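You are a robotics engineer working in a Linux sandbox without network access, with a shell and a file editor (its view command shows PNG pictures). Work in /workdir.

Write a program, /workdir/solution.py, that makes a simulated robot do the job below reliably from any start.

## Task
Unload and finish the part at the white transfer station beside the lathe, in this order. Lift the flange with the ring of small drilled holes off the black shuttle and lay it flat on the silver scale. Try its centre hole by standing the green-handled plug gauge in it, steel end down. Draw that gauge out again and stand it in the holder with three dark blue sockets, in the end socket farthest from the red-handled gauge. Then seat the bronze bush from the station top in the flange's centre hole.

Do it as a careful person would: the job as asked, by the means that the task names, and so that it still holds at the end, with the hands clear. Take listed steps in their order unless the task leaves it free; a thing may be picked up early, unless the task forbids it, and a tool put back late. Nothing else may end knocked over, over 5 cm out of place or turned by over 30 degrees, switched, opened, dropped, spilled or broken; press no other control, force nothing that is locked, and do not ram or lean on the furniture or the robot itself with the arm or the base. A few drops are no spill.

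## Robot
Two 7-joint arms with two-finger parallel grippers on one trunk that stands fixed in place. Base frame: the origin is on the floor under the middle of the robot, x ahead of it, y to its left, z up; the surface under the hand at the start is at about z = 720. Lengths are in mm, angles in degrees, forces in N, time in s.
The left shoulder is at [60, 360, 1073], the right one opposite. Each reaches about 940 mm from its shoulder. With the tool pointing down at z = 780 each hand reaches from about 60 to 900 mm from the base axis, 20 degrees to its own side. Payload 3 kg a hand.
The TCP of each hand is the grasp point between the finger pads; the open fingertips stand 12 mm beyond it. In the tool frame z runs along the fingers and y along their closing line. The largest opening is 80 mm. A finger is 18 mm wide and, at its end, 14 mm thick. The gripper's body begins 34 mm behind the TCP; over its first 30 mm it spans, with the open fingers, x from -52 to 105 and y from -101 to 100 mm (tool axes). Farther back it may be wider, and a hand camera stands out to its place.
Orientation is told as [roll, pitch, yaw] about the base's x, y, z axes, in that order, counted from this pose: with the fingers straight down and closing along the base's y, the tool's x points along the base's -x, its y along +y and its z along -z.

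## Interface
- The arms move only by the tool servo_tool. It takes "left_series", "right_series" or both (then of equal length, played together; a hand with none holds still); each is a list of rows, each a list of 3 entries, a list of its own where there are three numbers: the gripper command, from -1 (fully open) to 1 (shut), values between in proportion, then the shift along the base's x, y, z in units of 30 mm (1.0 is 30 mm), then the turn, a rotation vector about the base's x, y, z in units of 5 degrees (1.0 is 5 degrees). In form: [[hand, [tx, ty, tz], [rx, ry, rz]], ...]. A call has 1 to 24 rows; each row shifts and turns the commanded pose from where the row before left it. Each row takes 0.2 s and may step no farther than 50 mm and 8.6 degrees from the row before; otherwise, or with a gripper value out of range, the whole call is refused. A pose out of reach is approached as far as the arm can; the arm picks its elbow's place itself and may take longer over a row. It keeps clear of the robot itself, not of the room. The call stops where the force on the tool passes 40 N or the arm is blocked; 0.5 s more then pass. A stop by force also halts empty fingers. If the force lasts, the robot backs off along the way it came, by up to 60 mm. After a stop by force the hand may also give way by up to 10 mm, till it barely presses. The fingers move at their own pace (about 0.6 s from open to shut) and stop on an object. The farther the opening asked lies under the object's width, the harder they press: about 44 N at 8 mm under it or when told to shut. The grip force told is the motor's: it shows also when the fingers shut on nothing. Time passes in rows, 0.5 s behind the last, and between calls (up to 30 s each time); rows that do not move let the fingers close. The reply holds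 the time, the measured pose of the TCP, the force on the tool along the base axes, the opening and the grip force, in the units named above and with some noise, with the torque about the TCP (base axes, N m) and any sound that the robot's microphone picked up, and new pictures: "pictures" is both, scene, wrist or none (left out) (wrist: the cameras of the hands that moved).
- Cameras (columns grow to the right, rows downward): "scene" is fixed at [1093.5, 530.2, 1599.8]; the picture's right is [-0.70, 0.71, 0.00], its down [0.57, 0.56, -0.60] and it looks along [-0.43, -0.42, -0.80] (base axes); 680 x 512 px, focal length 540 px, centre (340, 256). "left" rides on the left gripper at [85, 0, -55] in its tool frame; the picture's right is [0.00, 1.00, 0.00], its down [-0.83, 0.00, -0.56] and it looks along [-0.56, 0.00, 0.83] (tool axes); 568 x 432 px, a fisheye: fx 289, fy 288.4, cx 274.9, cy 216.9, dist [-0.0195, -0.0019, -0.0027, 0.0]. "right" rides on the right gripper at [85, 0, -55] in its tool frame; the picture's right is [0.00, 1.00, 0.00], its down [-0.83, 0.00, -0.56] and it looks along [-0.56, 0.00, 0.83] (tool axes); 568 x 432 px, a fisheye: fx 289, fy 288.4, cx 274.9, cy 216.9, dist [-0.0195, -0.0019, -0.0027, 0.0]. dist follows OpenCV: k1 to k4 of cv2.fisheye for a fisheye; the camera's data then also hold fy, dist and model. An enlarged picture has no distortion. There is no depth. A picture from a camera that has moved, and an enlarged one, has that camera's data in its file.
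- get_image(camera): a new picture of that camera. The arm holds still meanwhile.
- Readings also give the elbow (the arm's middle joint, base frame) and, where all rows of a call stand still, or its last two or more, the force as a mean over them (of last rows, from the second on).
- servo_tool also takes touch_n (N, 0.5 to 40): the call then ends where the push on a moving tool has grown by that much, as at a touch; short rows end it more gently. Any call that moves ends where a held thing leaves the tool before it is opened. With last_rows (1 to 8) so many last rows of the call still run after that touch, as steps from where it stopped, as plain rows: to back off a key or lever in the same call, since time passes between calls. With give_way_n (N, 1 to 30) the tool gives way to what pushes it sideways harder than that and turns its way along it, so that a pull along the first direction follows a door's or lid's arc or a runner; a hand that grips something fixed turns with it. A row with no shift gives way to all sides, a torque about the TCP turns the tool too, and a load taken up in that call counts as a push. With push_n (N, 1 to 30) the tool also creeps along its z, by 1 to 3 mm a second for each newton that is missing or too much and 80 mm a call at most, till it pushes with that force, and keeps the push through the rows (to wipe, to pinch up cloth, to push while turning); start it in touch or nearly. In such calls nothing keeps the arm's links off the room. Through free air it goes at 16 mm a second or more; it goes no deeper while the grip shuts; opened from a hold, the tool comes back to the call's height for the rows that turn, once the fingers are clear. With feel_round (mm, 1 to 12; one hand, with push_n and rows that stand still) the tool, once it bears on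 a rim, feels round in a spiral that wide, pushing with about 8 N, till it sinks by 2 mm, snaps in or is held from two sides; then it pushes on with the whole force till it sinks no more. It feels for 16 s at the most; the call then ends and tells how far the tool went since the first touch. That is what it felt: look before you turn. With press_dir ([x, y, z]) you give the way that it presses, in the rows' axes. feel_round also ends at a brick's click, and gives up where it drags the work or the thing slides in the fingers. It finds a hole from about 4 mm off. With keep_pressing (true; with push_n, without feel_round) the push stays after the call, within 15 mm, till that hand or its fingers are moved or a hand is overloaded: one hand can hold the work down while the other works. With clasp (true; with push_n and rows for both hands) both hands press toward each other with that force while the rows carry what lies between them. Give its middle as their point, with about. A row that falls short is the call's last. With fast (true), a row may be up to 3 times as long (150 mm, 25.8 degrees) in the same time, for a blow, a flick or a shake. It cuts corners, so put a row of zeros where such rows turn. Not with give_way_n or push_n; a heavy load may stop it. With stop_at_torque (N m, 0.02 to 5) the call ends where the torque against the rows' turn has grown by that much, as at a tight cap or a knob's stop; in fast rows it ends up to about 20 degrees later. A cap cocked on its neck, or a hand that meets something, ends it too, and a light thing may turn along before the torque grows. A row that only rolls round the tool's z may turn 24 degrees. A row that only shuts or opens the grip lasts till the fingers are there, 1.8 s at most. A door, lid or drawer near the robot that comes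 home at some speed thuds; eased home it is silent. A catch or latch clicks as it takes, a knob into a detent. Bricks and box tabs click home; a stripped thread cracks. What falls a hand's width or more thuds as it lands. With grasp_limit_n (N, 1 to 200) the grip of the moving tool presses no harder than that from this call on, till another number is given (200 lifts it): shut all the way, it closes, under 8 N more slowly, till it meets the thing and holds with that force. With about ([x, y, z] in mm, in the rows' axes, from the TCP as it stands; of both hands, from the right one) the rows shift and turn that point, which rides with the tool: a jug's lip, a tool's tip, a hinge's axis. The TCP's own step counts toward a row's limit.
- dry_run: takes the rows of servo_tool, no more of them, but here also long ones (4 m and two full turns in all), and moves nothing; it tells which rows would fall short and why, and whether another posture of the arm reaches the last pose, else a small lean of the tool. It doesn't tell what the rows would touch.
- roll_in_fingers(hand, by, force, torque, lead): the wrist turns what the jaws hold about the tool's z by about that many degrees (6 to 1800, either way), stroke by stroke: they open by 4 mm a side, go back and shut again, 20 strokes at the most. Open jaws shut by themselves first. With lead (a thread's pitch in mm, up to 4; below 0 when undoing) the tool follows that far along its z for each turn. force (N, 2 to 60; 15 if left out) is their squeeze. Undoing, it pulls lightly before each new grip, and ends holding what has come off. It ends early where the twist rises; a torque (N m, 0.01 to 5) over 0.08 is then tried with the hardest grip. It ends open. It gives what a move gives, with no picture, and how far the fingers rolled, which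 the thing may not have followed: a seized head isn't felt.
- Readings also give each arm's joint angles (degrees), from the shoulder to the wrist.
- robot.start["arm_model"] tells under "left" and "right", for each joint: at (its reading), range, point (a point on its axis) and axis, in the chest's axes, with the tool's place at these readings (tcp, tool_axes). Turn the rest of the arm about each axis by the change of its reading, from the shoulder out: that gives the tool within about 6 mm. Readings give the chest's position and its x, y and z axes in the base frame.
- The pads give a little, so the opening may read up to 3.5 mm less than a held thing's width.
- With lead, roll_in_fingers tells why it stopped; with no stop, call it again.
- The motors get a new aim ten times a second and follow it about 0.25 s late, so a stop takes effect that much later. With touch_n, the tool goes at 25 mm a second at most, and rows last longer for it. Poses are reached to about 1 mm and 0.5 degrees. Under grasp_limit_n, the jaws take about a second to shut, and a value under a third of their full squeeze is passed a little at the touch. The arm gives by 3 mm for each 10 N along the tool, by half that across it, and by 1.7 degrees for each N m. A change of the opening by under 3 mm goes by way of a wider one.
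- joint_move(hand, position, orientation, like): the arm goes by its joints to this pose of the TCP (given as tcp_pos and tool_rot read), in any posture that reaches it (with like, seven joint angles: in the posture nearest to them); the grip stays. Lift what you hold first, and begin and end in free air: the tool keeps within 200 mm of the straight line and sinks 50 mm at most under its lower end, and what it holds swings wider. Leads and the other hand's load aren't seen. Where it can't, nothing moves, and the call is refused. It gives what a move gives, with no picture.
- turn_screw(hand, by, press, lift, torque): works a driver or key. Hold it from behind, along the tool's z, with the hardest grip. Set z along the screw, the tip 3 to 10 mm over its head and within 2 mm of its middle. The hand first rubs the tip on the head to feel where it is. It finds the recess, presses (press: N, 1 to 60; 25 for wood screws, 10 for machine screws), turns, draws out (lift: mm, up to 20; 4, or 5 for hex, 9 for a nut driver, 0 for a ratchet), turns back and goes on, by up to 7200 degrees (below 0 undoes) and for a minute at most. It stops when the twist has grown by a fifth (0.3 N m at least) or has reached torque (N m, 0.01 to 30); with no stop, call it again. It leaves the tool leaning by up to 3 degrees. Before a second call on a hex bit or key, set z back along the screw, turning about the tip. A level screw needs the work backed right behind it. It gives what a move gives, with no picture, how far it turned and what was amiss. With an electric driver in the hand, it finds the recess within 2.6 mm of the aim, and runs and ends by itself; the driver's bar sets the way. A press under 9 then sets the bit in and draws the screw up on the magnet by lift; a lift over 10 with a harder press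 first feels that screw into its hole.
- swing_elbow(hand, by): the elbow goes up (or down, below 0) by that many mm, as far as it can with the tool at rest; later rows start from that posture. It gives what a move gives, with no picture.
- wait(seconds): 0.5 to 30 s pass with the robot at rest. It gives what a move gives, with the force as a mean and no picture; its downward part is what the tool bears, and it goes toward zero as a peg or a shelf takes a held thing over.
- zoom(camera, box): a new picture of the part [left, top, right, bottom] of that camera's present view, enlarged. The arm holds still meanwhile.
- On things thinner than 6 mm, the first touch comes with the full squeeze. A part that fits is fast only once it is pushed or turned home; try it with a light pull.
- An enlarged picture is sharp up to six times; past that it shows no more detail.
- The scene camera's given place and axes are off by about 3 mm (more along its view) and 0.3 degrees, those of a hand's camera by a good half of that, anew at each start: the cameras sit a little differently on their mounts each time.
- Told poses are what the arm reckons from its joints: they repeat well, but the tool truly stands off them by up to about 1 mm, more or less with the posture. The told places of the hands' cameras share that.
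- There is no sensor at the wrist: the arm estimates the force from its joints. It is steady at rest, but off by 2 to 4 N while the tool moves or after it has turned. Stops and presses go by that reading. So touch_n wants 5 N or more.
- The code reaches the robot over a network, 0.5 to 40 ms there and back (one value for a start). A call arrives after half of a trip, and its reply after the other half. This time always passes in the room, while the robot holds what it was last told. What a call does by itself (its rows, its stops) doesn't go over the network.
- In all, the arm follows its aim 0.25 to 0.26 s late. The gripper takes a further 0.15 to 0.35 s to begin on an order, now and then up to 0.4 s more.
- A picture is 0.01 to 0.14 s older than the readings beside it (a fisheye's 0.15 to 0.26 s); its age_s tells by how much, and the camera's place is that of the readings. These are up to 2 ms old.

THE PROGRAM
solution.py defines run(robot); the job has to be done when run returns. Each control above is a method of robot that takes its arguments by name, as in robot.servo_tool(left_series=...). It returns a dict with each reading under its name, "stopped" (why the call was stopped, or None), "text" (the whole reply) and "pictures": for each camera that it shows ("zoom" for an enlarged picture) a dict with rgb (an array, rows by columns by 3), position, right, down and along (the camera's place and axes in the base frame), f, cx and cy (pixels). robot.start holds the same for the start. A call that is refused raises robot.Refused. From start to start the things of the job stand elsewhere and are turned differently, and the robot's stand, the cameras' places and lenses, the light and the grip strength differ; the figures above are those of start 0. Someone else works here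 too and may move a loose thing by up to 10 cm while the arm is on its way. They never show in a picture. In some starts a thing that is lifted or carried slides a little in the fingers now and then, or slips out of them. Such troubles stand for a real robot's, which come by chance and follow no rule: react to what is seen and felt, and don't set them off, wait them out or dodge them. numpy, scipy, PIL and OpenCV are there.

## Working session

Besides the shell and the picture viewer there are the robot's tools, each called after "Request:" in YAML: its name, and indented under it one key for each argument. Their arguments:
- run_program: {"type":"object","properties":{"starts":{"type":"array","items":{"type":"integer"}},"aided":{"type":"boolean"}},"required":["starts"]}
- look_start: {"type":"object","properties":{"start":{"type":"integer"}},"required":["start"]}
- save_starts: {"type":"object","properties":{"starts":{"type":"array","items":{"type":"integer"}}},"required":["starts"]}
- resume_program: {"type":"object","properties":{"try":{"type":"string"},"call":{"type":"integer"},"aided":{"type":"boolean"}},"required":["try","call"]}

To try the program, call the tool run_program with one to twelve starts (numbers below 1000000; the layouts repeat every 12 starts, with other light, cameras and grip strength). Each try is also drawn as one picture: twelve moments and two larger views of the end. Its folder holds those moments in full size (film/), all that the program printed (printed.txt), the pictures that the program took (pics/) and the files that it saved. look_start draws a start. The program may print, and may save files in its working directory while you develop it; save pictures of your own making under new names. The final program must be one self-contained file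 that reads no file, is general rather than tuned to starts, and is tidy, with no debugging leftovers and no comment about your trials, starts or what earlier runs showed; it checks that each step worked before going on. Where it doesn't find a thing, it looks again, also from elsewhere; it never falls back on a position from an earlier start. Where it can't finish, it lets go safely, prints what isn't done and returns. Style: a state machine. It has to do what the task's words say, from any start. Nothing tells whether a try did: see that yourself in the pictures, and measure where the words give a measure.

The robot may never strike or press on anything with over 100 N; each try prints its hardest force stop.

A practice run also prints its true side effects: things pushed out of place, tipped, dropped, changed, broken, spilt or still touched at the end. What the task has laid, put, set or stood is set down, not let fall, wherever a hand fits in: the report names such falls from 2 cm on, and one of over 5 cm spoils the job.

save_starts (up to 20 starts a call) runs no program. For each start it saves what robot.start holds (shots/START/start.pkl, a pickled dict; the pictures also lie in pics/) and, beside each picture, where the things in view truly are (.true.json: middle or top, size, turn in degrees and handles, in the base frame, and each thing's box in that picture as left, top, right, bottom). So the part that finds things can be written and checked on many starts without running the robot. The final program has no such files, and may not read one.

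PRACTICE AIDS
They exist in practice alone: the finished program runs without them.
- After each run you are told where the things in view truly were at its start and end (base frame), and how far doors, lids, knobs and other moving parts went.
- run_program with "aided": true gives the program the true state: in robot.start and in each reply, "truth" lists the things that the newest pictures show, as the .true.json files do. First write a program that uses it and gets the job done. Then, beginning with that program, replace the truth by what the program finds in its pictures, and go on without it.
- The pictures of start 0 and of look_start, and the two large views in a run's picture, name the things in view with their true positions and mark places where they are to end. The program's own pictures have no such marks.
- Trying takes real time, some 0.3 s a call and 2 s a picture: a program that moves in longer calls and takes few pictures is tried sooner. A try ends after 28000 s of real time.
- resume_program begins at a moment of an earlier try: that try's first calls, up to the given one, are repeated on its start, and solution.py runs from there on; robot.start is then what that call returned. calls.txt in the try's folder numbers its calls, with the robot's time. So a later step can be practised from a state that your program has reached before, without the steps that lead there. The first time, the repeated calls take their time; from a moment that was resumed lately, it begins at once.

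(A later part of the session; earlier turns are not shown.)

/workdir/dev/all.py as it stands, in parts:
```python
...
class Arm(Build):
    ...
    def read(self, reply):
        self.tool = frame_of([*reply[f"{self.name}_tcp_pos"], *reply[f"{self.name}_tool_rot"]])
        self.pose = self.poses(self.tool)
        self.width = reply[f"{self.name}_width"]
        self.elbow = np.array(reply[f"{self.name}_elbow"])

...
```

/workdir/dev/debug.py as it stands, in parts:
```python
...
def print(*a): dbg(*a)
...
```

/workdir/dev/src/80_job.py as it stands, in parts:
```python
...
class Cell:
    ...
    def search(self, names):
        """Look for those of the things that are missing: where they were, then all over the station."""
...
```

View /workdir/runs/054_start136/film.png

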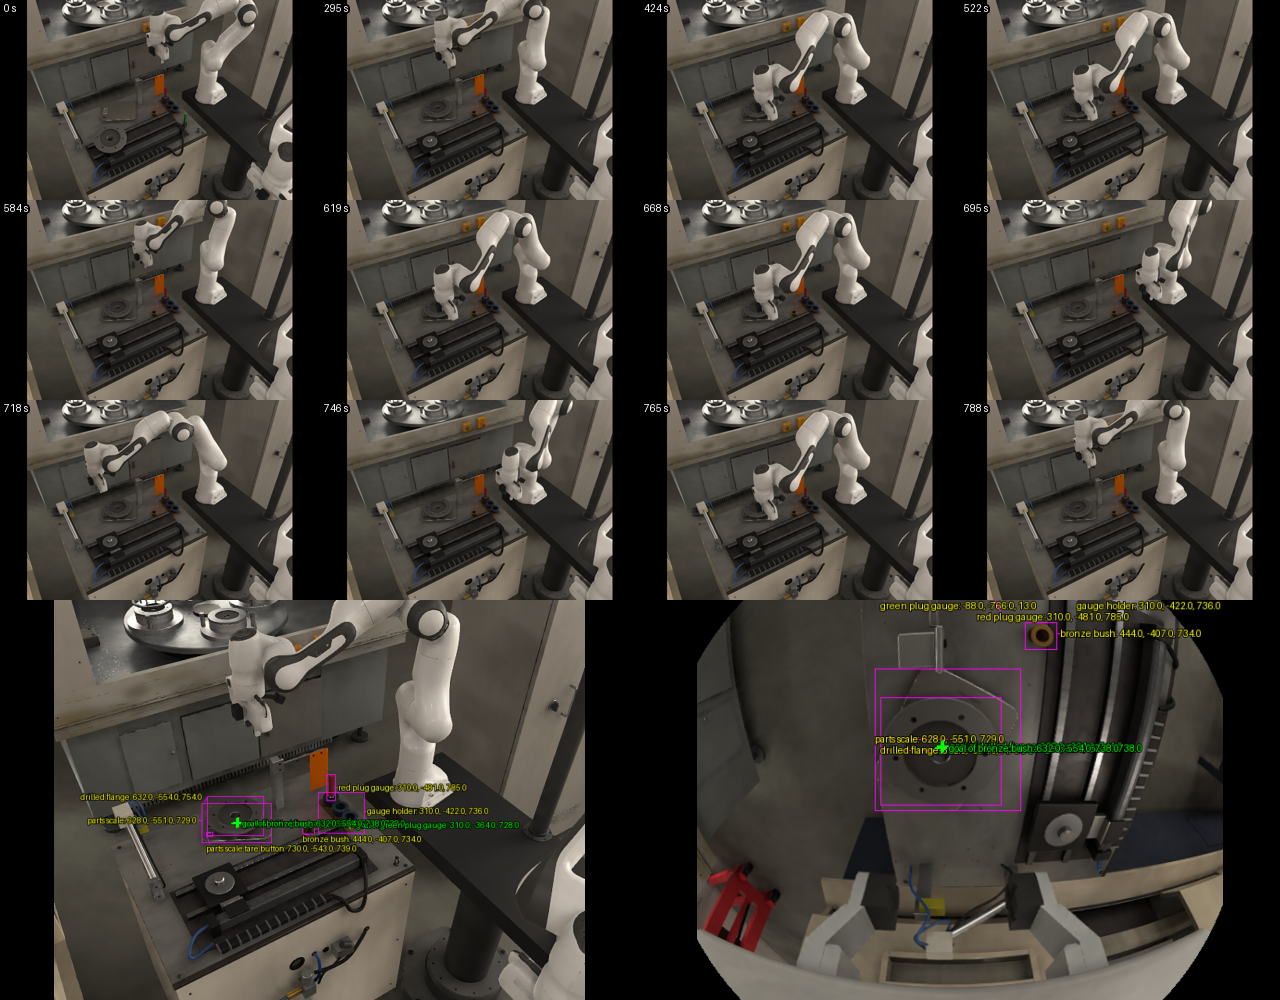

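```bash
cd /workdir/dev; cat src/50_planning.py; cat src/30_models.py
```

```text
# ---------------------------------------------------------------- the arms' build, and planning

UPPER_ARM, FOREARM, FOREARM_DROOP, WRIST_OFFSET, WRIST_LENGTH = 326.6, 392.8, 12.1, 88.0, 207.0
FULL_OPENING, FINGERTIP = 80.0, 12.0
LEAST_ROOM, ROUTE_ROOM, AMPLE_ROOM = 6.0, 18.0, 60.0

# The gripper body and its corners, the box and camera on it, and the last link;
# then that link's beak and cable, which are mirrored on the right arm.
HAND_BALLS = np.vstack([
    balls(22, [0], np.linspace(-82, 82, 9), [-54, -80]), balls(10, [-9, 9], [-93, 93], [-42]),
    balls(18, [-36], [-8, 8], [-48, -68]), balls(24, [90], [-4, 4], [-59]),
    balls(13, [65], [0], [-80]), balls(13, [47], [0], [-92]),
    balls(36, [0], [0], [-92]), balls(50, [0], [0], [-135, -170, -207, -240])])
LEFT_WRIST_BALLS = np.vstack([balls(34, [-12, 12], [60], [-128]), balls(16, [0], [-88, -62], [-112])])
# The forearm, from the wrist to the elbow: how far inward, how far back, and the radius.
FOREARM_BALLS = np.array([[-5, 0, 56], [35, 0, 60], [72, 0, 64], [65, 70, 58], [45, 140, 58],
                          [10, 210, 60], [0, 300, 70], [0, FOREARM, 100]])
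NO_LOAD = np.zeros((0, 4))

Posture = namedtuple("Posture", "wrist elbow hinge slack")


def finger_balls(opening):
    """The fingers: the corners of their tips, their pads and their roots."""
    parts = ((3, [-6.5, 6.5], 3, [9.3]), (3, [-6.5, 6.5], 11, [9.3]),
             (8, [-3, 3], 7, [4, -4]), (12, [0], 16, [-15, -27]))
    return np.vstack([balls(radius, xs, [side * (opening / 2 + y)], zs)
                      for radius, xs, y, zs in parts for side in (-1, 1)])


def hand_solids(opening):
    """What hides a hand camera's view: the gripper's body and its fingers."""
    return [box((-28, 28), (-105, 105), (-100, -34))] + [
        box((-10, 10), side * (opening / 2 + np.array(ys)), zs)
        for side in (-1, 1) for ys, zs in (((0.5, 16), (-8, FINGERTIP)), ((7, 30), (-35, -6)))]


class Build:
    """An arm's geometry, with the elbow over the line from the shoulder to the wrist."""

    def __init__(self, shoulder, side):
        self.shoulder, self.side = shoulder, side
        self.column = drum(95, (0, shoulder[2] + 70), *shoulder[:2])
        self.balls = np.vstack([HAND_BALLS, LEFT_WRIST_BALLS * [1, side, 1, 1]])
        self.forearm = FOREARM_BALLS

    def easy_yaw(self, points):
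        """The yaw that has the last joint in the middle of its range."""
        return bearing(points[..., :3] - self.shoulder) - 45.0 * self.side

    def poses(self, tools):
        """Poses for tool frames, each yaw counted the way round that the last joint can take."""
        poses = pose_of(tools)
        easy = self.easy_yaw(poses)
        poses[..., 5] = easy + wrap(poses[..., 5] - easy)
        return poses

    def posture(self, poses):
        """Where the joints are, and how far (mm or degrees) the arm is from a limit."""
        tools = frame_of(poses)
        axis = axis_of(tools)
        root = origin_of(tools) - WRIST_LENGTH * axis
        forearm = unit((root - self.shoulder) * [1, 1, 0]) - 0.5 * UP
        for _ in range(4):
            outward = unit(forearm - dot(forearm, axis)[..., None] * axis)
            wrist = root - WRIST_OFFSET * outward
            span = np.linalg.norm(wrist - self.shoulder, axis=-1, keepdims=True)
            ahead = (wrist - self.shoulder) / span
            above = unit(UP - ahead[..., 2:] * ahead)
            rise = np.arccos(np.clip((FOREARM ** 2 + span ** 2 - UPPER_ARM ** 2) / (2 * FOREARM * span), -1, 1))
            droop = rise + np.radians(FOREARM_DROOP)
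            forearm = ahead * np.cos(droop) - above * np.sin(droop)
        elbow = wrist - FOREARM * (ahead * np.cos(rise) - above * np.sin(rise))
        hinge = np.cross(outward, axis)
        bend = np.degrees(np.arccos(dot(forearm, axis).clip(-1, 1)))
        back = -tools[..., :3, 0]
        twist = np.degrees(np.arctan2(dot(back, hinge), dot(back, outward))) + 45.0 * self.side
        roughly = poses[..., 5] - self.easy_yaw(poses)
        twist = roughly + wrap(twist - roughly)
        slack = np.min([UPPER_ARM + FOREARM - span[..., 0], apart(wrist, self.shoulder) - 190.0,
                        bend - 10.0, 2 * (158.0 - np.abs(twist))], axis=0)
        return Posture(wrist, elbow, -self.side * hinge, slack)

    def solids(self, pose):
        """The arm in rough, as it stands in the way of the other arm or of the scene camera."""
        wrist, elbow, hinge, _ = self.posture(pose)
        hand = [box((-32, 32), (-105, 105), (-125, -34)), box((-52, 112), (-20, 20), (-100, -36)),
                box((-10, 10), (-68, 68), (-34, FINGERTIP)), drum(70, (-280, -100))]
        return placed(hand, frame_of(pose)) + [
            rod(wrist - 15 * hinge, wrist + 80 * hinge, 60), rod(wrist + 30 * hinge, elbow, 80),
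            rod(elbow, self.shoulder, 100), self.column]


class Planner:
    """Measures the room that an arm, with what it holds, has among solids, and finds it ways.

    A planner for taking or setting down lets the fingers and the load come right down on things.
    """

    def __init__(self, build, solids, opening, load=NO_LOAD, down=False):
        self.build = build
        self.solids = [*solids, build.column]
        parts = [build.balls, finger_balls(opening), load, build.forearm]
        self.balls = np.vstack(parts[:-1])
        self.radii = np.concatenate([part[:, -1] for part in parts])
        self.leeway = down * np.repeat([0, LEAST_ROOM - 0.5, LEAST_ROOM + 4, 0], [len(part) for part in parts])

    def room(self, poses):
        wrist, elbow, hinge, slack = self.build.posture(poses)
        room = np.minimum(slack, AMPLE_ROOM)
        live = np.flatnonzero(room > -AMPLE_ROOM / 4)
        back = unit(elbow - wrist)
        links = [wrist + aside * hinge + behind * back for aside, behind, _ in FOREARM_BALLS]
        centres = np.concatenate([carry_points(frame_of(poses)[live], self.balls[:, :3]),
                                  np.stack(links, axis=1)[live]], axis=1)
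        centres[..., 2] += self.leeway
        lows, highs = (centres - self.radii[:, None]).min(axis=1), (centres + self.radii[:, None]).max(axis=1)
        for solid in self.solids:
            middle, extent = origin_of(solid.frame), np.abs(solid.frame[:3, :3]) @ solid.half
            gap = np.maximum(lows - middle - extent, middle - extent - highs).max(axis=1)
            near = gap < room[live].clip(0)
            gaps = solid.distance(centres[near]) - self.radii
            gaps += 5 * (self.leeway > 0) * (gaps - LEAST_ROOM).clip(0)
            room[live[near]] = np.minimum(room[live[near]], gaps.min(axis=1))
        return room

    @staticmethod
    def length(a, b):
        return np.linalg.norm((b - a) * [1, 1, 1, 3, 3, 1.8], axis=-1)

    def line(self, a, b):
        return np.linspace(a, b, 2 + int(self.length(a, b) / 8))

    def paced(self, a, b):
        """A pose for each row from a to b: close together at the ends and where room is tight."""
        poses = self.line(a, b)
        from_ends = np.minimum(self.length(a, poses), self.length(b, poses))
        pace = np.clip(np.minimum(0.5 * self.room(poses), 8 + 0.5 * from_ends), 9, 30)
        rows = np.maximum(self.length(poses[0], poses[1]) / pace[1:], np.abs(poses[1] - poses[0])[3:].sum() / 7.5)
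        clock = np.r_[0, np.cumsum(rows + 1e-6)]
        shares = np.interp(np.linspace(0, clock[-1], int(clock[-1]) + 2), clock, np.linspace(0, 1, len(poses)))
        return a + np.r_[shares[1:], 1][:, None] * (b - a)

    def levelled(self, pose, table):
        """A pose with the hand upright and a straight way to it: near, low and over the table if that can be."""
        spans, bearings, rises, turns = combinations(
            (1, 20, 40, 60, 85, 115, 150), range(0, 360, 24), (0, 12, 25, 50, 90, 140), (0, -20, 20)).T
        points = pose[:3] + spans[:, None] * heading(bearings) + np.outer(rises, UP)
        poses = np.c_[points, 0 * turns, 0 * turns, pose[5] + turns]
        overhang = table.distance(points * [1, 1, 0] + UP * (STATION_TOP - 20))
        costs = spans + 2 * rises + np.abs(turns) + 2 * overhang + 2 * tightness(self.room(poses))
        wanted = min(self.room(pose[None])[0] - 2, LEAST_ROOM + 2)
        choices = poses[np.argsort(costs)[:min(300, np.isfinite(costs).sum())]]
        return next((choice for choice in choices if self.room(self.line(pose, choice)).min() >= wanted), pose)

    def level_route(self, start, goal, table):
        """Corners of a free way, with the hand upright for as much of it as can be."""
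        far = self.length(start, goal) > 60
        middle = far and self.route(self.levelled(start, table), self.levelled(goal, table))
        return [start, *middle, goal] if middle else self.route(start, goal)

    def route(self, start, goal):
        """Corners of a free way: straight, else over the top, else round by random trees."""
        ends = self.room(np.array([start, goal]))

        def free(*corners):
            poses = np.vstack([self.line(a, b) for a, b in zip(corners, corners[1:])])
            wanted = np.minimum(ends[0] - 2 + 0.08 * self.length(start, poses),
                                ends[1] - 2 + 0.08 * self.length(goal, poses))
            return np.all(self.room(poses) >= wanted.clip(max=ROUTE_ROOM))

        if free(start, goal):
            return [start, goal]
        for level in max(start[2], goal[2]) + np.arange(0, 260, 20):
            over_start, over_goal = raised(start, level - start[2]), raised(goal, level - goal[2])
            for bends in ([], [np.r_[over_goal[:3], start[3:]]], [np.r_[over_start[:3], goal[3:]]]):
                corners = [start, over_start, *bends, over_goal, goal]
                if free(*corners):
                    return self.shortened(corners, free)
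        corners = self.explore(start, goal, free)
        return corners and self.shortened(corners, free)

    def explore(self, start, goal, free):
        random = np.random.default_rng(0)
        trees = [[[start]], [[goal]]]
        upright = np.abs([start[3:5], goal[3:5]]).max() < 1
        for attempt in range(2000):
            tilt = 0 if upright and attempt < 1000 else 10
            aim = start + random.uniform(0, 1, 6) * (goal - start)
            aim = raised(aim, 60) + random.normal(0, [90, 90, 70, 0.6 * tilt, tilt, 30])
            reached = []
            for tree in trees if attempt % 2 else trees[::-1]:
                branch = tree[np.argmin(self.length(np.array([way[-1] for way in tree]), aim))]
                for pose in np.linspace(branch[-1], aim, 2 + int(self.length(branch[-1], aim) / 40))[1:]:
                    if not free(branch[-1], pose):
                        break
                    branch = branch + [pose]
                    tree.append(branch)
                aim = branch[-1]
                reached.append(branch)
            if np.allclose(reached[0][-1], reached[1][-1]):
                corners = reached[0] + reached[1][::-1]
                return corners if attempt % 2 else corners[::-1]
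        return None

    @staticmethod
    def shortened(corners, free):
        kept = [0]
        while kept[-1] < len(corners) - 1:
            here = kept[-1]
            kept.append(next(k for k in range(len(corners) - 1, here, -1)
                             if k == here + 1 or free(corners[here], corners[k])))
        return [corners[k] for k in kept]


# ---------------------------------------------------------------- the station and its things

# A thing's own frame has its origin in the middle of its foot, and z up.  The station's frame
# lies on its top under the middle of the shuttle, with x along the rails, away from the holder.
STATION_TOP, STATION_X, STATION_Y = 720.0, (-542.0, 223.0), (-372.0, 190.0)
SHUTTLE_PIN = 62.0
FLANGE_RADIUS, RECESS_RADIUS, HUB_RADIUS, MOUTH_RADIUS = 89.4, 55.4, 32.0, 15.9
FLANGE_TOP, BORE_MOUTH, HUB_TOP = 32.0, 26.0, 24.0
GAUGE_TOP, HANDLE_TOP, HANDLE_RADIUS = 115.0, 113.0, 9.0
PLUG_TOP, PLUG_LEAD, PLUG_RADIUS = 34.0, 0.5, 14.7
BUSH_TOP, COLLAR_EDGE, COLLAR_SEAT, SLEEVE_LEAD = 28.0, 27.0, 25.0, 0.5
COLLAR_RADIUS, SLEEVE_RADIUS, LINING_RADIUS = 17.9, 14.85, 10.4
GAUGE_LIE, BUSH_LIE = 94.0, 83.0                    # their tilts when they lie on their sides
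SCALE_HALF, SCALE_TOP, TARE_KEY = (85.0, 110.0), 18.0, (56.0, -86.0)
SOCKET_PITCH, SOCKET_TOP, SOCKET_FLOOR, SOCKET_OUTER, SOCKET_INNER = 58.0, 33.0, 8.0, 27.5, 16.25

TABLE, BASE_PLATE = STATION_FLOORS = [box(STATION_X, STATION_Y, (-700, 0)), box((-438, 138), (-90, 150), (0, 8.5))]
STATION_SOLIDS = [
    box((-430, 118), (-68, -52), (0, 22)),          # rails
    box((-430, 118), (22, 38), (0, 22)),
    box((-61, 61), (-78, 80), (0, 40)),             # shuttle, its disc and its pin
    drum(42, (0, 44), y=-15),
    drum(14, (0, SHUTTLE_PIN), y=-15),
    box((-410, 88), (80, 128), (0, 62)),            # drive cylinder, carriage, cable chain, hose
    box((-30, 30), (55, 128), (0, 68)),
    box((-260, 90), (148, 182), (0, 22)),
    box((-405, -255), (128, 215), (20, 50), 30),
    box((-336, -298), (-282, -247), (0, 198)),      # post, with its bar and orange plate
    box((-495, -336), (-255, -246), (166, 190)),
    box((-507, -437), (-247, -242), (32, 188)),
    box((128, 170), (-335, -278), (0, 95)),         # valve block on its post, and slanted cylinder
    box((106, 195), (-335, -230), (95, 222)),
    box((135, 185), (-230, -150), (70, 185)),
    box((135, 185), (-150, -72), (50, 125)),
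    box((135, 185), (-112, -72), (0, 50)),
]
FLANGE_RIM = drum(FLANGE_RADIUS, (HUB_TOP, FLANGE_TOP))
KEEP_OUT = [
    box((-545, -485), (105, 200), (0, 30)),         # the corner where a loose socket is kept
    box((-1900, -1190), (-540, -20), (-720, 1500)),  # the cabinet behind the robot
]

# A shape gives its outline for an eye, the solids that hide parts of that outline, the colour
# channels that show it best, and how far (mm) a true edge may lie off the outline.
Shape = namedtuple("Shape", "outline core channels slack")

GREY = np.array([[0.33], [0.33], [0.33]])
GREEN = np.array([[-0.9, 0.2], [1.2, 0.2], [-0.3, 0.2]])
RED = np.array([[0.9, 0.2], [-0.45, 0.2], [-0.45, 0.2]])
BRONZE = np.array([[0.6, 0.15], [0.4, 0.15], [-1.0, 0.15]])
BLUE = np.array([[-0.7, 0.33], [0.0, 0.33], [1.2, 0.33]])


def rectangle(xs, ys, z, shade=0, count=20):
    return polygon([(xs[i], ys[j], z) for i, j in ((0, 0), (1, 0), (1, 1), (0, 1))], shade, count)


def near_arc(radius, z, eye):
    outline = ring(radius, z)
    return outline[facing(outline, eye)]


def station_outline(eye):
    return np.vstack([
        rectangle(STATION_X, STATION_Y, 0),
        edge((-438, 150, 6), (-438, -90, 6), -1, 24), edge((-438, -90, 6), (-90, -90, 6), -1, 30),
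        *(edge((-425, y, 24), (-110, y, 24), shade, 14)
          for y, shade in ((-68, 1), (-52, -1), (22, 1), (38, -1))),
        *(edge((x, -244, 40), (x, -244, 180), 0, 12) for x in (-508, -436))])


def flange_outline(eye):
    return np.vstack([ring(FLANGE_RADIUS, FLANGE_TOP - 0.5), near_arc(FLANGE_RADIUS, HUB_TOP, eye),
                      ring(RECESS_RADIUS, FLANGE_TOP, -1, 72), ring(MOUTH_RADIUS, BORE_MOUTH, 0, 24)])


def gauge_outline(eye):
    corners = HANDLE_RADIUS * heading(60.0 * np.arange(6))
    lit = facing(polygon(corners, count=1), eye)
    lines = [edge(corners[k] + UP * PLUG_TOP, corners[k] + UP * HANDLE_TOP, -1 if lit[k] else 1, 20)
             for k in range(6) if lit[k] != lit[k - 1]]
    cap = polygon(corners + UP * HANDLE_TOP, count=5)
    return np.vstack([*lines, cap[facing(cap, eye) != (eye[2] > GAUGE_TOP)],
                      ring(PLUG_RADIUS, PLUG_TOP, 0, 36), near_arc(PLUG_RADIUS, PLUG_LEAD, eye),
                      flanks(PLUG_RADIUS, (PLUG_LEAD, PLUG_TOP), eye, 5)])


def bush_outline(eye):
    from_side = abs(unit(eye - UP * BUSH_TOP)[2]) < 0.5
    if eye[2] > BUSH_TOP / 2:
        rim = ring(COLLAR_RADIUS, COLLAR_EDGE)
        chamfer_shows = dot(np.cross(rim[:, 3:6], UP) + UP, eye - rim[:, :3]) > 0
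        rings = [rim[chamfer_shows], ring(COLLAR_RADIUS - 1, BUSH_TOP)[from_side | ~chamfer_shows],
                 ring(LINING_RADIUS, BUSH_TOP, 0, 36), near_arc(SLEEVE_RADIUS, SLEEVE_LEAD, eye)]
    else:
        rings = [ring(COLLAR_RADIUS, COLLAR_SEAT), ring(LINING_RADIUS, 0.0, 0, 36), ring(SLEEVE_RADIUS, SLEEVE_LEAD)]
    return np.vstack([*rings, flanks(SLEEVE_RADIUS, (SLEEVE_LEAD, COLLAR_SEAT), eye, 20 if from_side else 8)])


def scale_outline(eye):
    sides = rectangle(*np.outer(SCALE_HALF, (-1, 1)), SCALE_TOP, count=24)
    return np.vstack([sides[np.any(np.abs(sides[:, :2]) < np.subtract(SCALE_HALF, 14.0), axis=1)],
                      rectangle((-30, 30), (-97, -73), SCALE_TOP, count=6), ring(9, SCALE_TOP, -1, 28, *TARE_KEY)])


def holder_outline(eye):
    return np.vstack([ring(radius, SOCKET_TOP, shade, 32, x) for x in SOCKET_PITCH * np.arange(-1, 2)
                      for radius, shade in ((SOCKET_OUTER, 0), (SOCKET_INNER, -1))])


def finger_outline(eye):
    return np.vstack([line for side in (-1, 1) for line in (
        edge((9, side * 48.8, -5), (9, side * 48.8, 9), -side, 14),
        edge((-8, side * 47.3, -6.2), (8, side * 47.3, -6.2), -side, 10),
        edge((9, side * 44, 9.8), (9, side * 52, 9.8), 0, 8))])


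STATION = Shape(station_outline, [], GREY, 2.5)
OPEN_FINGERS = Shape(finger_outline, [], GREY, 0.3)

# A model has a shape, the solids that it fills and a hull of points on which it can come to rest;
# maybe also a paint that shows at its spots.
Model = namedtuple("Model", "shape solids hull paint spots", defaults=(None, None))


def hoops(*sections):
    return np.vstack([ring(radius, z, count=12)[:, :3] for radius, z in sections])


def gauge_model(channels, paint):
    core = [drum(7.2, (PLUG_TOP, HANDLE_TOP - 1)), drum(PLUG_RADIUS - 1, (2, PLUG_TOP - 1))]
    solids = [drum(HANDLE_RADIUS, (0, GAUGE_TOP)), drum(PLUG_RADIUS, (0, PLUG_TOP))]
    hull = hoops((PLUG_RADIUS, 0), (PLUG_RADIUS, PLUG_TOP), *((8, z) for z in (55, 70, 85, 100, 113)))
    spots = edge(UP * 45, UP * 105)[:, :3]
    return Model(Shape(gauge_outline, core, channels, 0.7), solids, hull, paint, spots)


FLANGE, SCALE, HOLDER, RED_GAUGE, GAUGE, BUSH = "flange", "scale", "holder", "red gauge", "green gauge", "bush"
CARRIED = (FLANGE, GAUGE, BUSH)
MODELS = {
    FLANGE: Model(Shape(flange_outline, [], GREY, 0.8),
                  [drum(FLANGE_RADIUS, (HUB_TOP - 2, BORE_MOUTH)), drum(HUB_RADIUS, (0, HUB_TOP))],
                  hoops((HUB_RADIUS, 0), (FLANGE_RADIUS, HUB_TOP), (FLANGE_RADIUS, FLANGE_TOP))),
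    SCALE: Model(Shape(scale_outline, [], np.c_[GREY, GREEN[:, 0]], 1.8),
                 [box(*np.outer(SCALE_HALF, (-1, 1)), (0, SCALE_TOP), 15)],
                 lattice(np.linspace(-70, 70, 6), np.linspace(-95, 95, 8))),
    RED_GAUGE: gauge_model(RED, Paint(0, 13, 0.35)),
    GAUGE: gauge_model(GREEN, Paint(138, 28, 0.3)),
    HOLDER: Model(Shape(holder_outline, [], BLUE, 0.8),
                  [box((-86, 86), (-28, 28), (0, SOCKET_TOP), 28), box((-90, 90), (-35, 35), (0, SOCKET_FLOOR))],
                  lattice(np.linspace(-80, 80, 8), (-25, 0, 25)), Paint(220, 30, 0.12),
                  np.vstack([ring(22, SOCKET_TOP, 0, 12, x) for x in SOCKET_PITCH * np.arange(-1, 2)])[:, :3]),
    BUSH: Model(Shape(bush_outline, [drum(17.3, (25.5, 26.5)), drum(14.0, (1.5, 27))], BRONZE, 0.5),
                [drum(COLLAR_RADIUS, (0, BUSH_TOP))],
                hoops((SLEEVE_RADIUS, 0), (COLLAR_RADIUS, COLLAR_SEAT), (COLLAR_RADIUS, BUSH_TOP)),
                Paint(36, 12, 0.25), hoops((13, 3), (13, 15), (14, COLLAR_EDGE))),
}
```

```bash
cd /workdir/dev; sed -n 40,110p ../runs/054_start136/calls.txt | tr '\n' ';' | sed 's/ s servo_tool//g'; echo; cat pv.py; python3 pv.py 054_start136 14:34
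```

```text
40 61.3;41 64.0;42 66.0 s wait;43 69.4;44 69.4 s get_image;45 72.7;46 74.4;47 76.2;48 77.9;49 79.6;50 79.6 s get_image;51 82.6;52 84.1;53 84.1 s get_image;54 84.5 s zoom;55 85.6;56 86.7;57 89.6;58 91.3;59 94.8;60 94.9 s get_image;61 95.6;62 95.6 s zoom;63 96.1 s zoom;64 101.9;65 103.6;66 103.6 s get_image;67 105.4;68 106.5;69 106.5 s get_image;70 107.5 s get_image;71 109.6;72 111.2;73 112.0 s swing_elbow;74 112.8 s swing_elbow;75 113.6 s swing_elbow;76 115.1;77 116.2 s swing_elbow;78 117.5;79 117.5 s get_image;80 118.1 s get_image;81 120.1;82 121.6;83 123.1;84 123.1 s get_image;85 123.4 s get_image;86 125.4;87 127.0;88 128.5;89 130.0;90 130.0 s get_image;91 130.1 s get_image;92 134.2;93 134.3 s get_image;94 134.4 s get_image;95 136.7;96 138.4;97 139.9;98 141.5;99 141.5 s get_image;100 141.8 s get_image;101 143.9;102 145.4;103 146.7;104 146.8 s get_image;105 147.3 s zoom;106 147.5 s zoom;107 147.7 s zoom;108 147.8 s zoom;109 147.9 s zoom;110 148.0 s zoom;
"""pv.py RUN [nums...] : list or sheet the saved pics of a run"""
import sys,glob,json,cv2,numpy as np,os
from scipy.spatial.transform import Rotation
def sheet(ims,cols,out='/workdir/dev/a.png',w=440):
    h=int(w*0.76); S=np.zeros((h*((len(ims)+cols-1)//cols),w*cols,3),np.uint8)
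    for k,(t,im) in enumerate(ims):
        s=min(w/im.shape[1],h/im.shape[0]); im=cv2.resize(im,(int(im.shape[1]*s),int(im.shape[0]*s)),interpolation=cv2.INTER_AREA); cv2.putText(im,str(t),(4,14),0,0.5,(0,255,255),1)
        S[k//cols*h:,k%cols*w:][:im.shape[0],:im.shape[1]]=im
    cv2.imwrite(out,S)
def tool(f):
    d=json.load(open(f[:-3]+'json')); r,dn,al=(np.array(d[k]) for k in('right','down','along'))
    M=np.c_[r,dn,al]@np.linalg.inv(np.c_[[0,1,0],[-0.828,0,-0.5609],[-0.5609,0,0.828]])
    p=np.array(d['position'])-M@[85,0,-55]
    e=Rotation.from_matrix(M@np.diag([-1,1,-1])).as_euler('xyz',degrees=True)
    return np.r_[p,e].round().astype(int).tolist()
fs=sorted(glob.glob(f'/workdir/runs/{sys.argv[1]}/pics/*.png'))
if __name__=='__main__':
  if len(sys.argv)==2 or ':' in sys.argv[2]:
    a,b=map(int,(sys.argv[2:] or ['0:999'])[0].split(':'))
    print('; '.join(os.path.basename(f)[:5]+(str(tool(f)).replace(',','') if 'left' in f or 'right' in f else '') for f in fs if a<=int(os.path.basename(f)[:3])<=b))
  else:
    ims=[(os.path.basename(f),cv2.imread(f)) for a in sys.argv[2:] for f in fs if int(os.path.basename(f)[:3])==int(a)]
    sheet(ims,min(3,len(ims)) if len(ims)!=4 else 2)
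015_r[790 -297 975 0 0 90]; 018_r[738 -299 848 0 15 90]; 025_r[737 -298 802 0 14 90]; 029_r[737 -299 854 0 14 90]; 033_s; 034_r[712 -413 834 0 7 10]
```

```bash
cd /workdir/dev; python3 pv.py 054_start136 48:84; ls ../runs/054_start136/pics | sed -n 1,60p | grep png | tr '\n' ' '; python3 pv.py 054_start136 60 62 63 66 69 70
```

```text
054_r[630 -554 974 0 0 -87]; 062_r[336 -218 974 0 0 10]; 065_r[337 -220 856 0 20 9]; 066_z; 074_r[335 -220 866 0 20 9]; 076_z; 077_z; 081_s; 084_r[329 -221 974 0 0 9]
000_left.png 000_right.png 000_scene.png 001_scene.png 002_left.png 003_right.png 010_right.png 015_right.png 018_right.png 025_right.png 029_right.png 033_scene.png 034_right.png 041_right.png 045_right.png 046_scene.png 054_right.png 062_right.png 065_right.png 066_zoom.png 074_right.png 076_zoom.png 077_zoom.png 081_scene.png 084_right.png 085_scene.png 095_right.png 096_scene.png 100_right.png 101_scene.png 
```

View /workdir/dev/a.png

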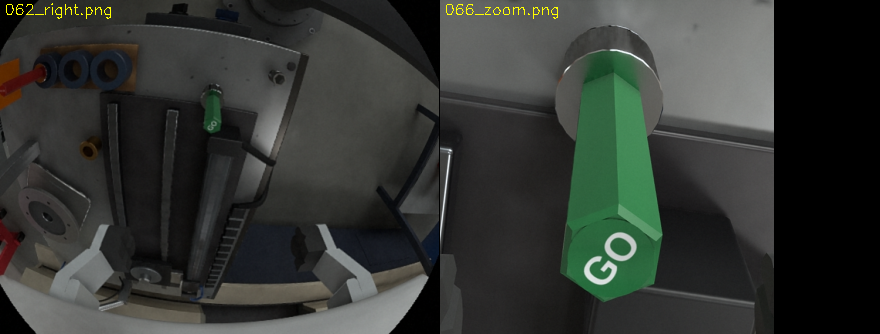

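```bash
cd /workdir/dev; python3 pv.py 054_start136 74 76 77 81 84 85; cat callof.py; cat mkres.py; cat x10.py
```

```text
"""callof.py RUN picnum -> number in calls.txt"""
import sys,glob,os
fs=[int(os.path.basename(f)[:3]) for f in sorted(glob.glob(f'/workdir/runs/{sys.argv[1]}/pics/*.png'))][3:]
cs=[int(l.split()[0]) for l in open(f'/workdir/runs/{sys.argv[1]}/calls.txt') if 'get_image' in l or 'zoom' in l]
print(len(fs),len(cs),[dict(zip(fs,cs))[int(a)] for a in sys.argv[2:]])
"""mkres.py run call [state] -> resume.py"""
import pickle,sys,zlib,base64
st,L=pickle.load(open(f'/workdir/runs/{sys.argv[1]}/log.pkl','rb'))
e=[e for e in L if e[0]=='state' and e[1]==int(sys.argv[2])][0]
open('/workdir/dev/resume.py','w').write('RESUME=%r\n'%base64.b64encode(zlib.compress(pickle.dumps((st,e[1],(sys.argv[3:] or [e[2]])[0],e[3],e[4])))))
print(e[1:3])

def EXPERIMENT(j):
    adopt(j,'right',BUSH); j.glance(); j.choose_way(); arm=j.arm
    j.way=j.way._replace(put=raised(arm.aim,-31),side=-1); j.rest=frame(origin_of(seat_of(j.step,j.bench.places)),turn(UP*arm.aim[5]))
    j.align()
    mouth = j.rest @ frame([0, 0, j.depth])
    stages = np.vstack([np.linspace(a, b, 9) for a, b in zip(ENTRY_PATH, ENTRY_PATH[1:])])
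    poses = [arm.poses(mouth @ entry(j.way.side, *stage) @ j.hold) for stage in stages]
    arm.settle(poses[0])
    for k in range(0,45,9):
        s=arm.play(poses[k:k+9]); r=j.robot.last
        say(arm.aim,arm.pose-arm.aim,r['right_contact_force'],r['right_joint angles'],arm.posture(arm.pose).slack,s)
    for k in range(2):
        arm.play([arm.aim]*3); say(arm.pose-arm.aim,j.robot.last['right_contact_force'])
    j.glance(); say(*DBG[-3:])
```

View /workdir/dev/a.png

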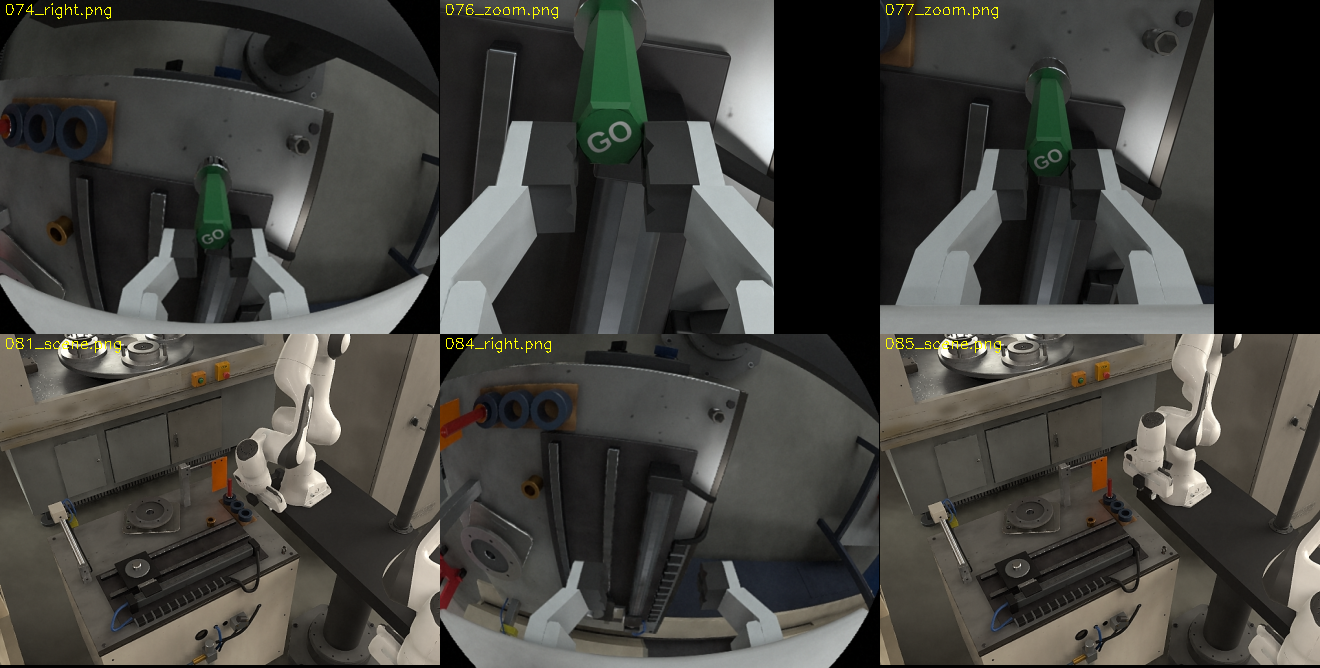

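```bash
cd /workdir/dev; cat > t82.py <<'EOF'
import glob,re
eps=[]
for f in sorted(glob.glob('../runs/*/dbg.txt')):
    cur=None; t=0
    for l in open(f):
        m=re.match(r'== #(\d+) t=(\d+) cpu=\d+ (\w+) \[(.*?) -> (\w+)\] \w+ at \[(.*?)\]',l)
        if m:
            t=int(m[2]); st=m[3]
            if st=='lift' and m[4]=='green gauge': cur=dict(run=f.split('/')[2],t0=t,to=m[5],p0=[round(float(x)) for x in m[6].split()],h=[],end=None); eps.append(cur)
            if st=='release' and cur: cur['end']='ok'; cur['t']=t-cur['t0']; cur=None
        if cur:
            m=re.match(r'\s+hold #\d+ \[(.*?)\]',l)
            if m: cur['h'].append(round(float(m[1].split()[2])))
            m=re.match(r'\s+#\d+ \w+ .*?\[(.*?)\] F.*held thing left',l)
            if m: cur['out']=[round(float(x)) for x in m[1].split()]
            if 'not in the fingers' in l: cur['end']='DROP'; cur['st']=st; cur=None
eps=[e for e in eps if e['p0'][2]>800]
print(len(eps),sum(e['end']=='DROP' for e in eps))
for e in eps:
    if e['end']=='DROP' or (e['h'] and max(e['h'])>97): print(e['run'],e['to'],e['p0'][:3],e['h'],e['end'],e.get('st',''),e.get('out',''))
EOF
python3 t82.py; grep -l "on the floor" -r ../runs/*/*.txt ../runs/*/*.json 2>/dev/null; ls ../runs/054_start136
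```

```text
243 40
015_start5 flange [376, -414, 812] [92] DROP carry [583, -480, 899, -1, 28, -33]
016_start28 holder [630, -556, 830] [102, 102, 104, 104] ok  
016_start30 holder [879, 171, 830] [88, 88, 114, 116, 116] ok  
016_start30 holder [579, -3, 812] [91] DROP carry 
017_start37 flange [322, 178, 812] [92] DROP carry 
017_start37 flange [566, -18, 825] [106, 106, 106, 106, 106, 106, 106] ok  
017_start37 holder [780, -129, 831] [93] DROP carry 
017_start38 flange [382, 72, 811] [92] DROP carry 
017_start38 holder [795, -194, 830] [92] DROP carry 
017_start40 flange [335, -220, 812] [92] DROP carry 
017_start40 holder [625, -551, 829] [92] DROP carry 
017_start42 flange [408, 35, 812] [92] DROP carry 
017_start42 flange [712, 95, 831] [106, 106, 106] ok  
017_start42 holder [881, 168, 830] [92] DROP carry 
017_start44 flange [356, 177, 813] [92] DROP carry 
017_start44 flange [593, 6, 812] [92] DROP carry [603, -2, 903, 0, 20, -7]
017_start44 holder [756, -111, 830] [91] DROP carry 
017_start45 flange [358, 100, 812] [92] DROP carry 
019_start11 holder [795, -116, 830] [91, 91] DROP carry [378, 103, 881, 0, 20, 16]
020_start48 flange [604, -25, 812] [120, 120, 120] ok  
020_start48 flange [714, 64, 811] [107, 107, 107, 107] ok  
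020_start51 flange [357, 22, 812] [92] DROP carry [680, 71, 890, 0, 20, -133]
020_start58 holder [713, -38, 830] [92] DROP carry 
031_start51 holder [865, 101, 830] [91] DROP carry [610, -22, 925, 0, 20, -128]
034_start59 flange [357, 186, 812] [92] DROP carry [428, 138, 873, 0, 20, 20]
034_start61 flange [326, 178, 811] [] DROP lift [326, 178, 861, 0, 20, -6]
040_start65 flange [376, -415, 812] [92] DROP carry [476, -451, 912, 0, 20, 2]
040_start65 flange [426, -434, 812] [115, 118, 118] ok  
041_start72 flange [605, -26, 812] [92] DROP carry [758, 73, 920, 0, 20, 170]
041_start72 flange [691, 93, 827] [104, 104] DROP carry [690, 95, 904, 0, -30, -159]
041_start74 flange [382, 71, 811] [92] DROP carry [604, -74, 886, 0, 20, -35]
041_start74 flange [548, -111, 812] [92] DROP carry 
041_start74 flange [632, -115, 824] [] DROP lift [632, -115, 878, 0, 0, 73]
041_start74 flange [631, -143, 831] [110, 110, 110, 110] ok  
041_start74 holder [790, -194, 830] [92] DROP carry [499, -79, 884, 0, 20, 81]
041_start74 holder [568, -80, 826] [] DROP lift [568, -80, 856, 0, 15, 100]
041_start74 holder [570, -89, 812] [123, 123] DROP carry [577, -111, 897, 0, 20, 110]
041_start77 holder [701, -532, 830] [92, 92] DROP carry [377, -401, 890, 0, 20, -14]
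041_start83 holder [822, -64, 829] [91] DROP carry [589, 24, 887, 0, 20, 151]
045_start85 holder [780, -133, 830] [92, 92] DROP carry [378, 86, 881, 0, 20, 16]
045_start87 flange [356, 23, 812] [] DROP lift [356, 24, 867, 0, 28, 29]
045_start87 holder [875, 101, 830] [] DROP lift [875, 100, 881, 0, 28, -170]
045_start91 holder [876, 159, 830] [124, 124, 124] ok  
045_start91 holder [740, 55, 812] [] DROP lift 
045_start91 holder [725, 78, 844] [117, 117, 117] ok  
045_start91 holder [721, 72, 812] [92] DROP carry [631, 35, 900, 0, 20, 20]
048_start98 holder [793, -194, 830] [92] DROP carry [484, -72, 883, 0, 20, 90]
051_start113 flange [375, -415, 812] [92] DROP carry [507, -458, 904, 0, 28, 0]
051_start113 holder [788, -543, 830] [113, 114, 114] ok  
051_start116 flange [358, 175, 812] [102, 102, 102, 102] ok  
053_start131 flange [358, 187, 812] [92] DROP carry [549, 55, 883, 0, 20, 86]
053_start131 flange [596, 7, 831] [110, 110, 110, 110, 107, 107, 107, 107, 107, 107] ok  
053_start131 holder [800, -119, 831] [92] DROP carry [512, 32, 884, 0, 20, 112]
053_start131 holder [613, -188, 812] [104, 104, 104, 104] ok  
calls.txt
film
film.png
pics
printed.txt
solution.py
```

```bash
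cd /workdir/dev; cat > t83.py <<'EOF'
import glob,re
n=0
for f in sorted(glob.glob('../runs/*/dbg.txt')):
    L=open(f).read().split('\n')
    n+=sum(' lift [flange' in l for l in L)
    for i,l in enumerate(L):
        if 'the flange is not in the fingers' in l:
            lift=[x for x in L[:i] if x.startswith('==') and (' lift ' in x or ' grip ' in x)]
            st=[x for x in L[:i] if x.startswith('==')][-1].split()[4]
            out=re.search(r'at (\[.*?\])',L[i+1])
            nxt=[x for x in L[i:] if re.search(r'(inspect #\d+|review #\d+:) flange',x)]
            ins=[x for x in nxt if 'inspect' in x][:1] or nxt[:1]
            f3=lambda s:[round(float(v)) for v in s.strip('[]').split()][:3]
            print(f.split('/')[2],st,lift and f3(re.search(r'at (\[.*?\])',lift[-1])[1]),out and f3(out[1]),ins and re.sub(' +',' ',re.search(r'flange (.*?tilt [\d.]+)',ins[0])[1]),'DONE' if any('Done: lay' in x for x in L) else 'FAIL')
print(n)
EOF
python3 t83.py
```

```text
015_start11 lift [789, 140, 805] [789, 140, 852] [833.3 121. 796.2] tilt 27.3 DONE
017_start44 grip [790, 140, 849] [792, 140, 802] [839.7 143.2 798.6] tilt 15.7 DONE
019_start11 carry [769, -145, 758] [803, -166, 812] [ 797.2 -121.3 754. ] tilt 0.0 DONE
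019_start44 grip [789, 139, 848] [792, 139, 803] [842.5 144.2 798.7] tilt 15.2 DONE
020_start50 lift [745, -186, 760] [745, -185, 793] [ 746.6 -123.7 754. ] tilt 0.0 DONE
020_start51 lift [810, 378, 805] [810, 378, 845] [779.4 336.4 794.8] tilt 13.1 DONE
034_start61 grip [789, 151, 850] [790, 150, 806] [832.8 146.7 798.5] tilt 15.8 DONE
034_start61 lift [758, -162, 759] [758, -162, 794] [ 757.8 -110.2 754. ] tilt 0.0 DONE
034_start61 lift [719, -78, 759] [719, -78, 814] [ 751.4 -102.6 754. ] tilt 0.0 DONE
041_start72 lift [846, 417, 804] [846, 418, 842] [810.4 381.6 797.6] tilt 14.8 DONE
041_start75 lift [809, 380, 804] [810, 380, 852] [772.5 341.8 798.1] tilt 14.9 DONE
041_start79 lift [811, 382, 803] [811, 381, 840] [721.7 328.9 780. ] tilt 8.4 DONE
041_start79 lift [751, 286, 788] [751, 286, 841] [725.2 328.2 780.2] tilt 8.2 DONE
053_start129 carry [809, 381, 804] [807, 294, 842] [849.6 232.2 747. ] tilt 9.1 DONE
053_start129 lift [801, 221, 755] [801, 221, 799] [847. 233.8 747.2] tilt 9.2 DONE
053_start131 lift [763, -150, 760] [763, -149, 789] [761.2 -79.5 754. ] tilt 0.0 DONE
053_start131 lift [761, -131, 759] [760, -131, 795] [761.3 -79.7 754. ] tilt 0.0 DONE
144
```

```bash
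cd /workdir/dev; cat mc3.py | head -60; cat off.py | head -50
```

```text
from mc import *
D=pickle.load(open('falls.pkl','rb')); J={}; t=time.time(); part=int(sys.argv[1]); out=[]
for i,(s,k,P) in list(enumerate(D))[part::2]:
    if (s,k) not in J: J={(s,k):setup(s,STEPS[k])}
    j=J[s,k]; th=j.step.thing; j.bench.note(th,P); chain=[]; t=time.time()
    for n in range(6):
        w=j.options.way_from(j.bench.places[th])
        if w.cost==np.inf: chain.append('X'); break
        if w.support: chain.append('ok'); break
        rest=frame_of(w.put)@np.linalg.inv(w.hold); tilt=slant(axis_of(rest)); chain.append('%.0f'%tilt)
        if tilt<40: rest=frame(origin_of(rest))
        elif tilt<135: rest=frame([*origin_of(rest)[:2],720])@spin(bearing(axis_of(rest)))@leaned(th,94 if th==GAUGE else 83)
        j.bench.note(th,rest)
    print(i,s,th[:5],'>'.join(chain),'%.0f'%(time.time()-t),flush=True)
"""offline access to logs: job(run,call) rebuilds the Job at a state; view(run,call)"""
from lib import *
import lib, builtins
exec(open('/workdir/dev/debug.py').read().split('def state_hook')[0].replace('def print(*a): dbg(*a)',''),lib.__dict__)
from lib import *
_c={}
def log(run):
    if run not in _c: _c.clear(); _c[run]=pickle.load(open(f'/workdir/runs/{run}/log.pkl','rb'))
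    return _c[run]
class R:
    Refused=KeyError
    def __init__(s,st): s.start=st
def job(run,call):
    st,L=log(run); e=[e for e in L if e[0]=='state' and e[1]>=call][0]
    j=restore(R(st),e[3]); j.T=e[4]; return j
def getview(run,call):
    st,L=log(run); e=[e for e in L if e[0]=='view' and e[1]>=call][0]
    j=restore(R(st),e[4]); j.T=e[5]; p=dict(e[3]); p['rgb']=cv2.imdecode(p['png'],1)
    cam=j.scene if e[2]=='scene' else j.eyes[j.arms[e[2]=='right']]
    cam.take=lambda b:cam.view(p,b); v=j.take(cam); v.cam=e[2]; v.call=e[1]
    return j,v
def views(run): return [(e[1],e[2][0]+('z' if 'zoom' in [c[2] for c in log(run)[1] if c[0]=='call' and c[1]==e[1]] else '')) for e in log(run)[1] if e[0]=='view']
def sheet(ims,cols,out='/workdir/dev/a.png',w=520):
    h=int(w*0.76); S=np.zeros((h*((len(ims)+cols-1)//cols),w*cols,3),np.uint8)
    for k,(t,im) in enumerate(ims):
        s=min(w/im.shape[1],h/im.shape[0]); im=cv2.resize(im,(int(im.shape[1]*s),int(im.shape[0]*s)),interpolation=cv2.INTER_AREA); cv2.putText(im,str(t),(4,14),0,0.5,(0,255,255),1)
        S[k//cols*h:,k%cols*w:][:im.shape[0],:im.shape[1]]=im
    cv2.imwrite(out,S)
if __name__=='__main__':
    ims=[]
    for a in sys.argv[1:]:
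        if '_' in a: run=a; continue
        j,v=getview(run,int(a)); ims.append((f'{run} {v.call}',draw(v,[],1,False)))
    if ims: sheet(ims,min(3,len(ims)) if len(ims)!=4 else 2)
    else: print(' '.join('%d%s'%x for x in views(run)))
```

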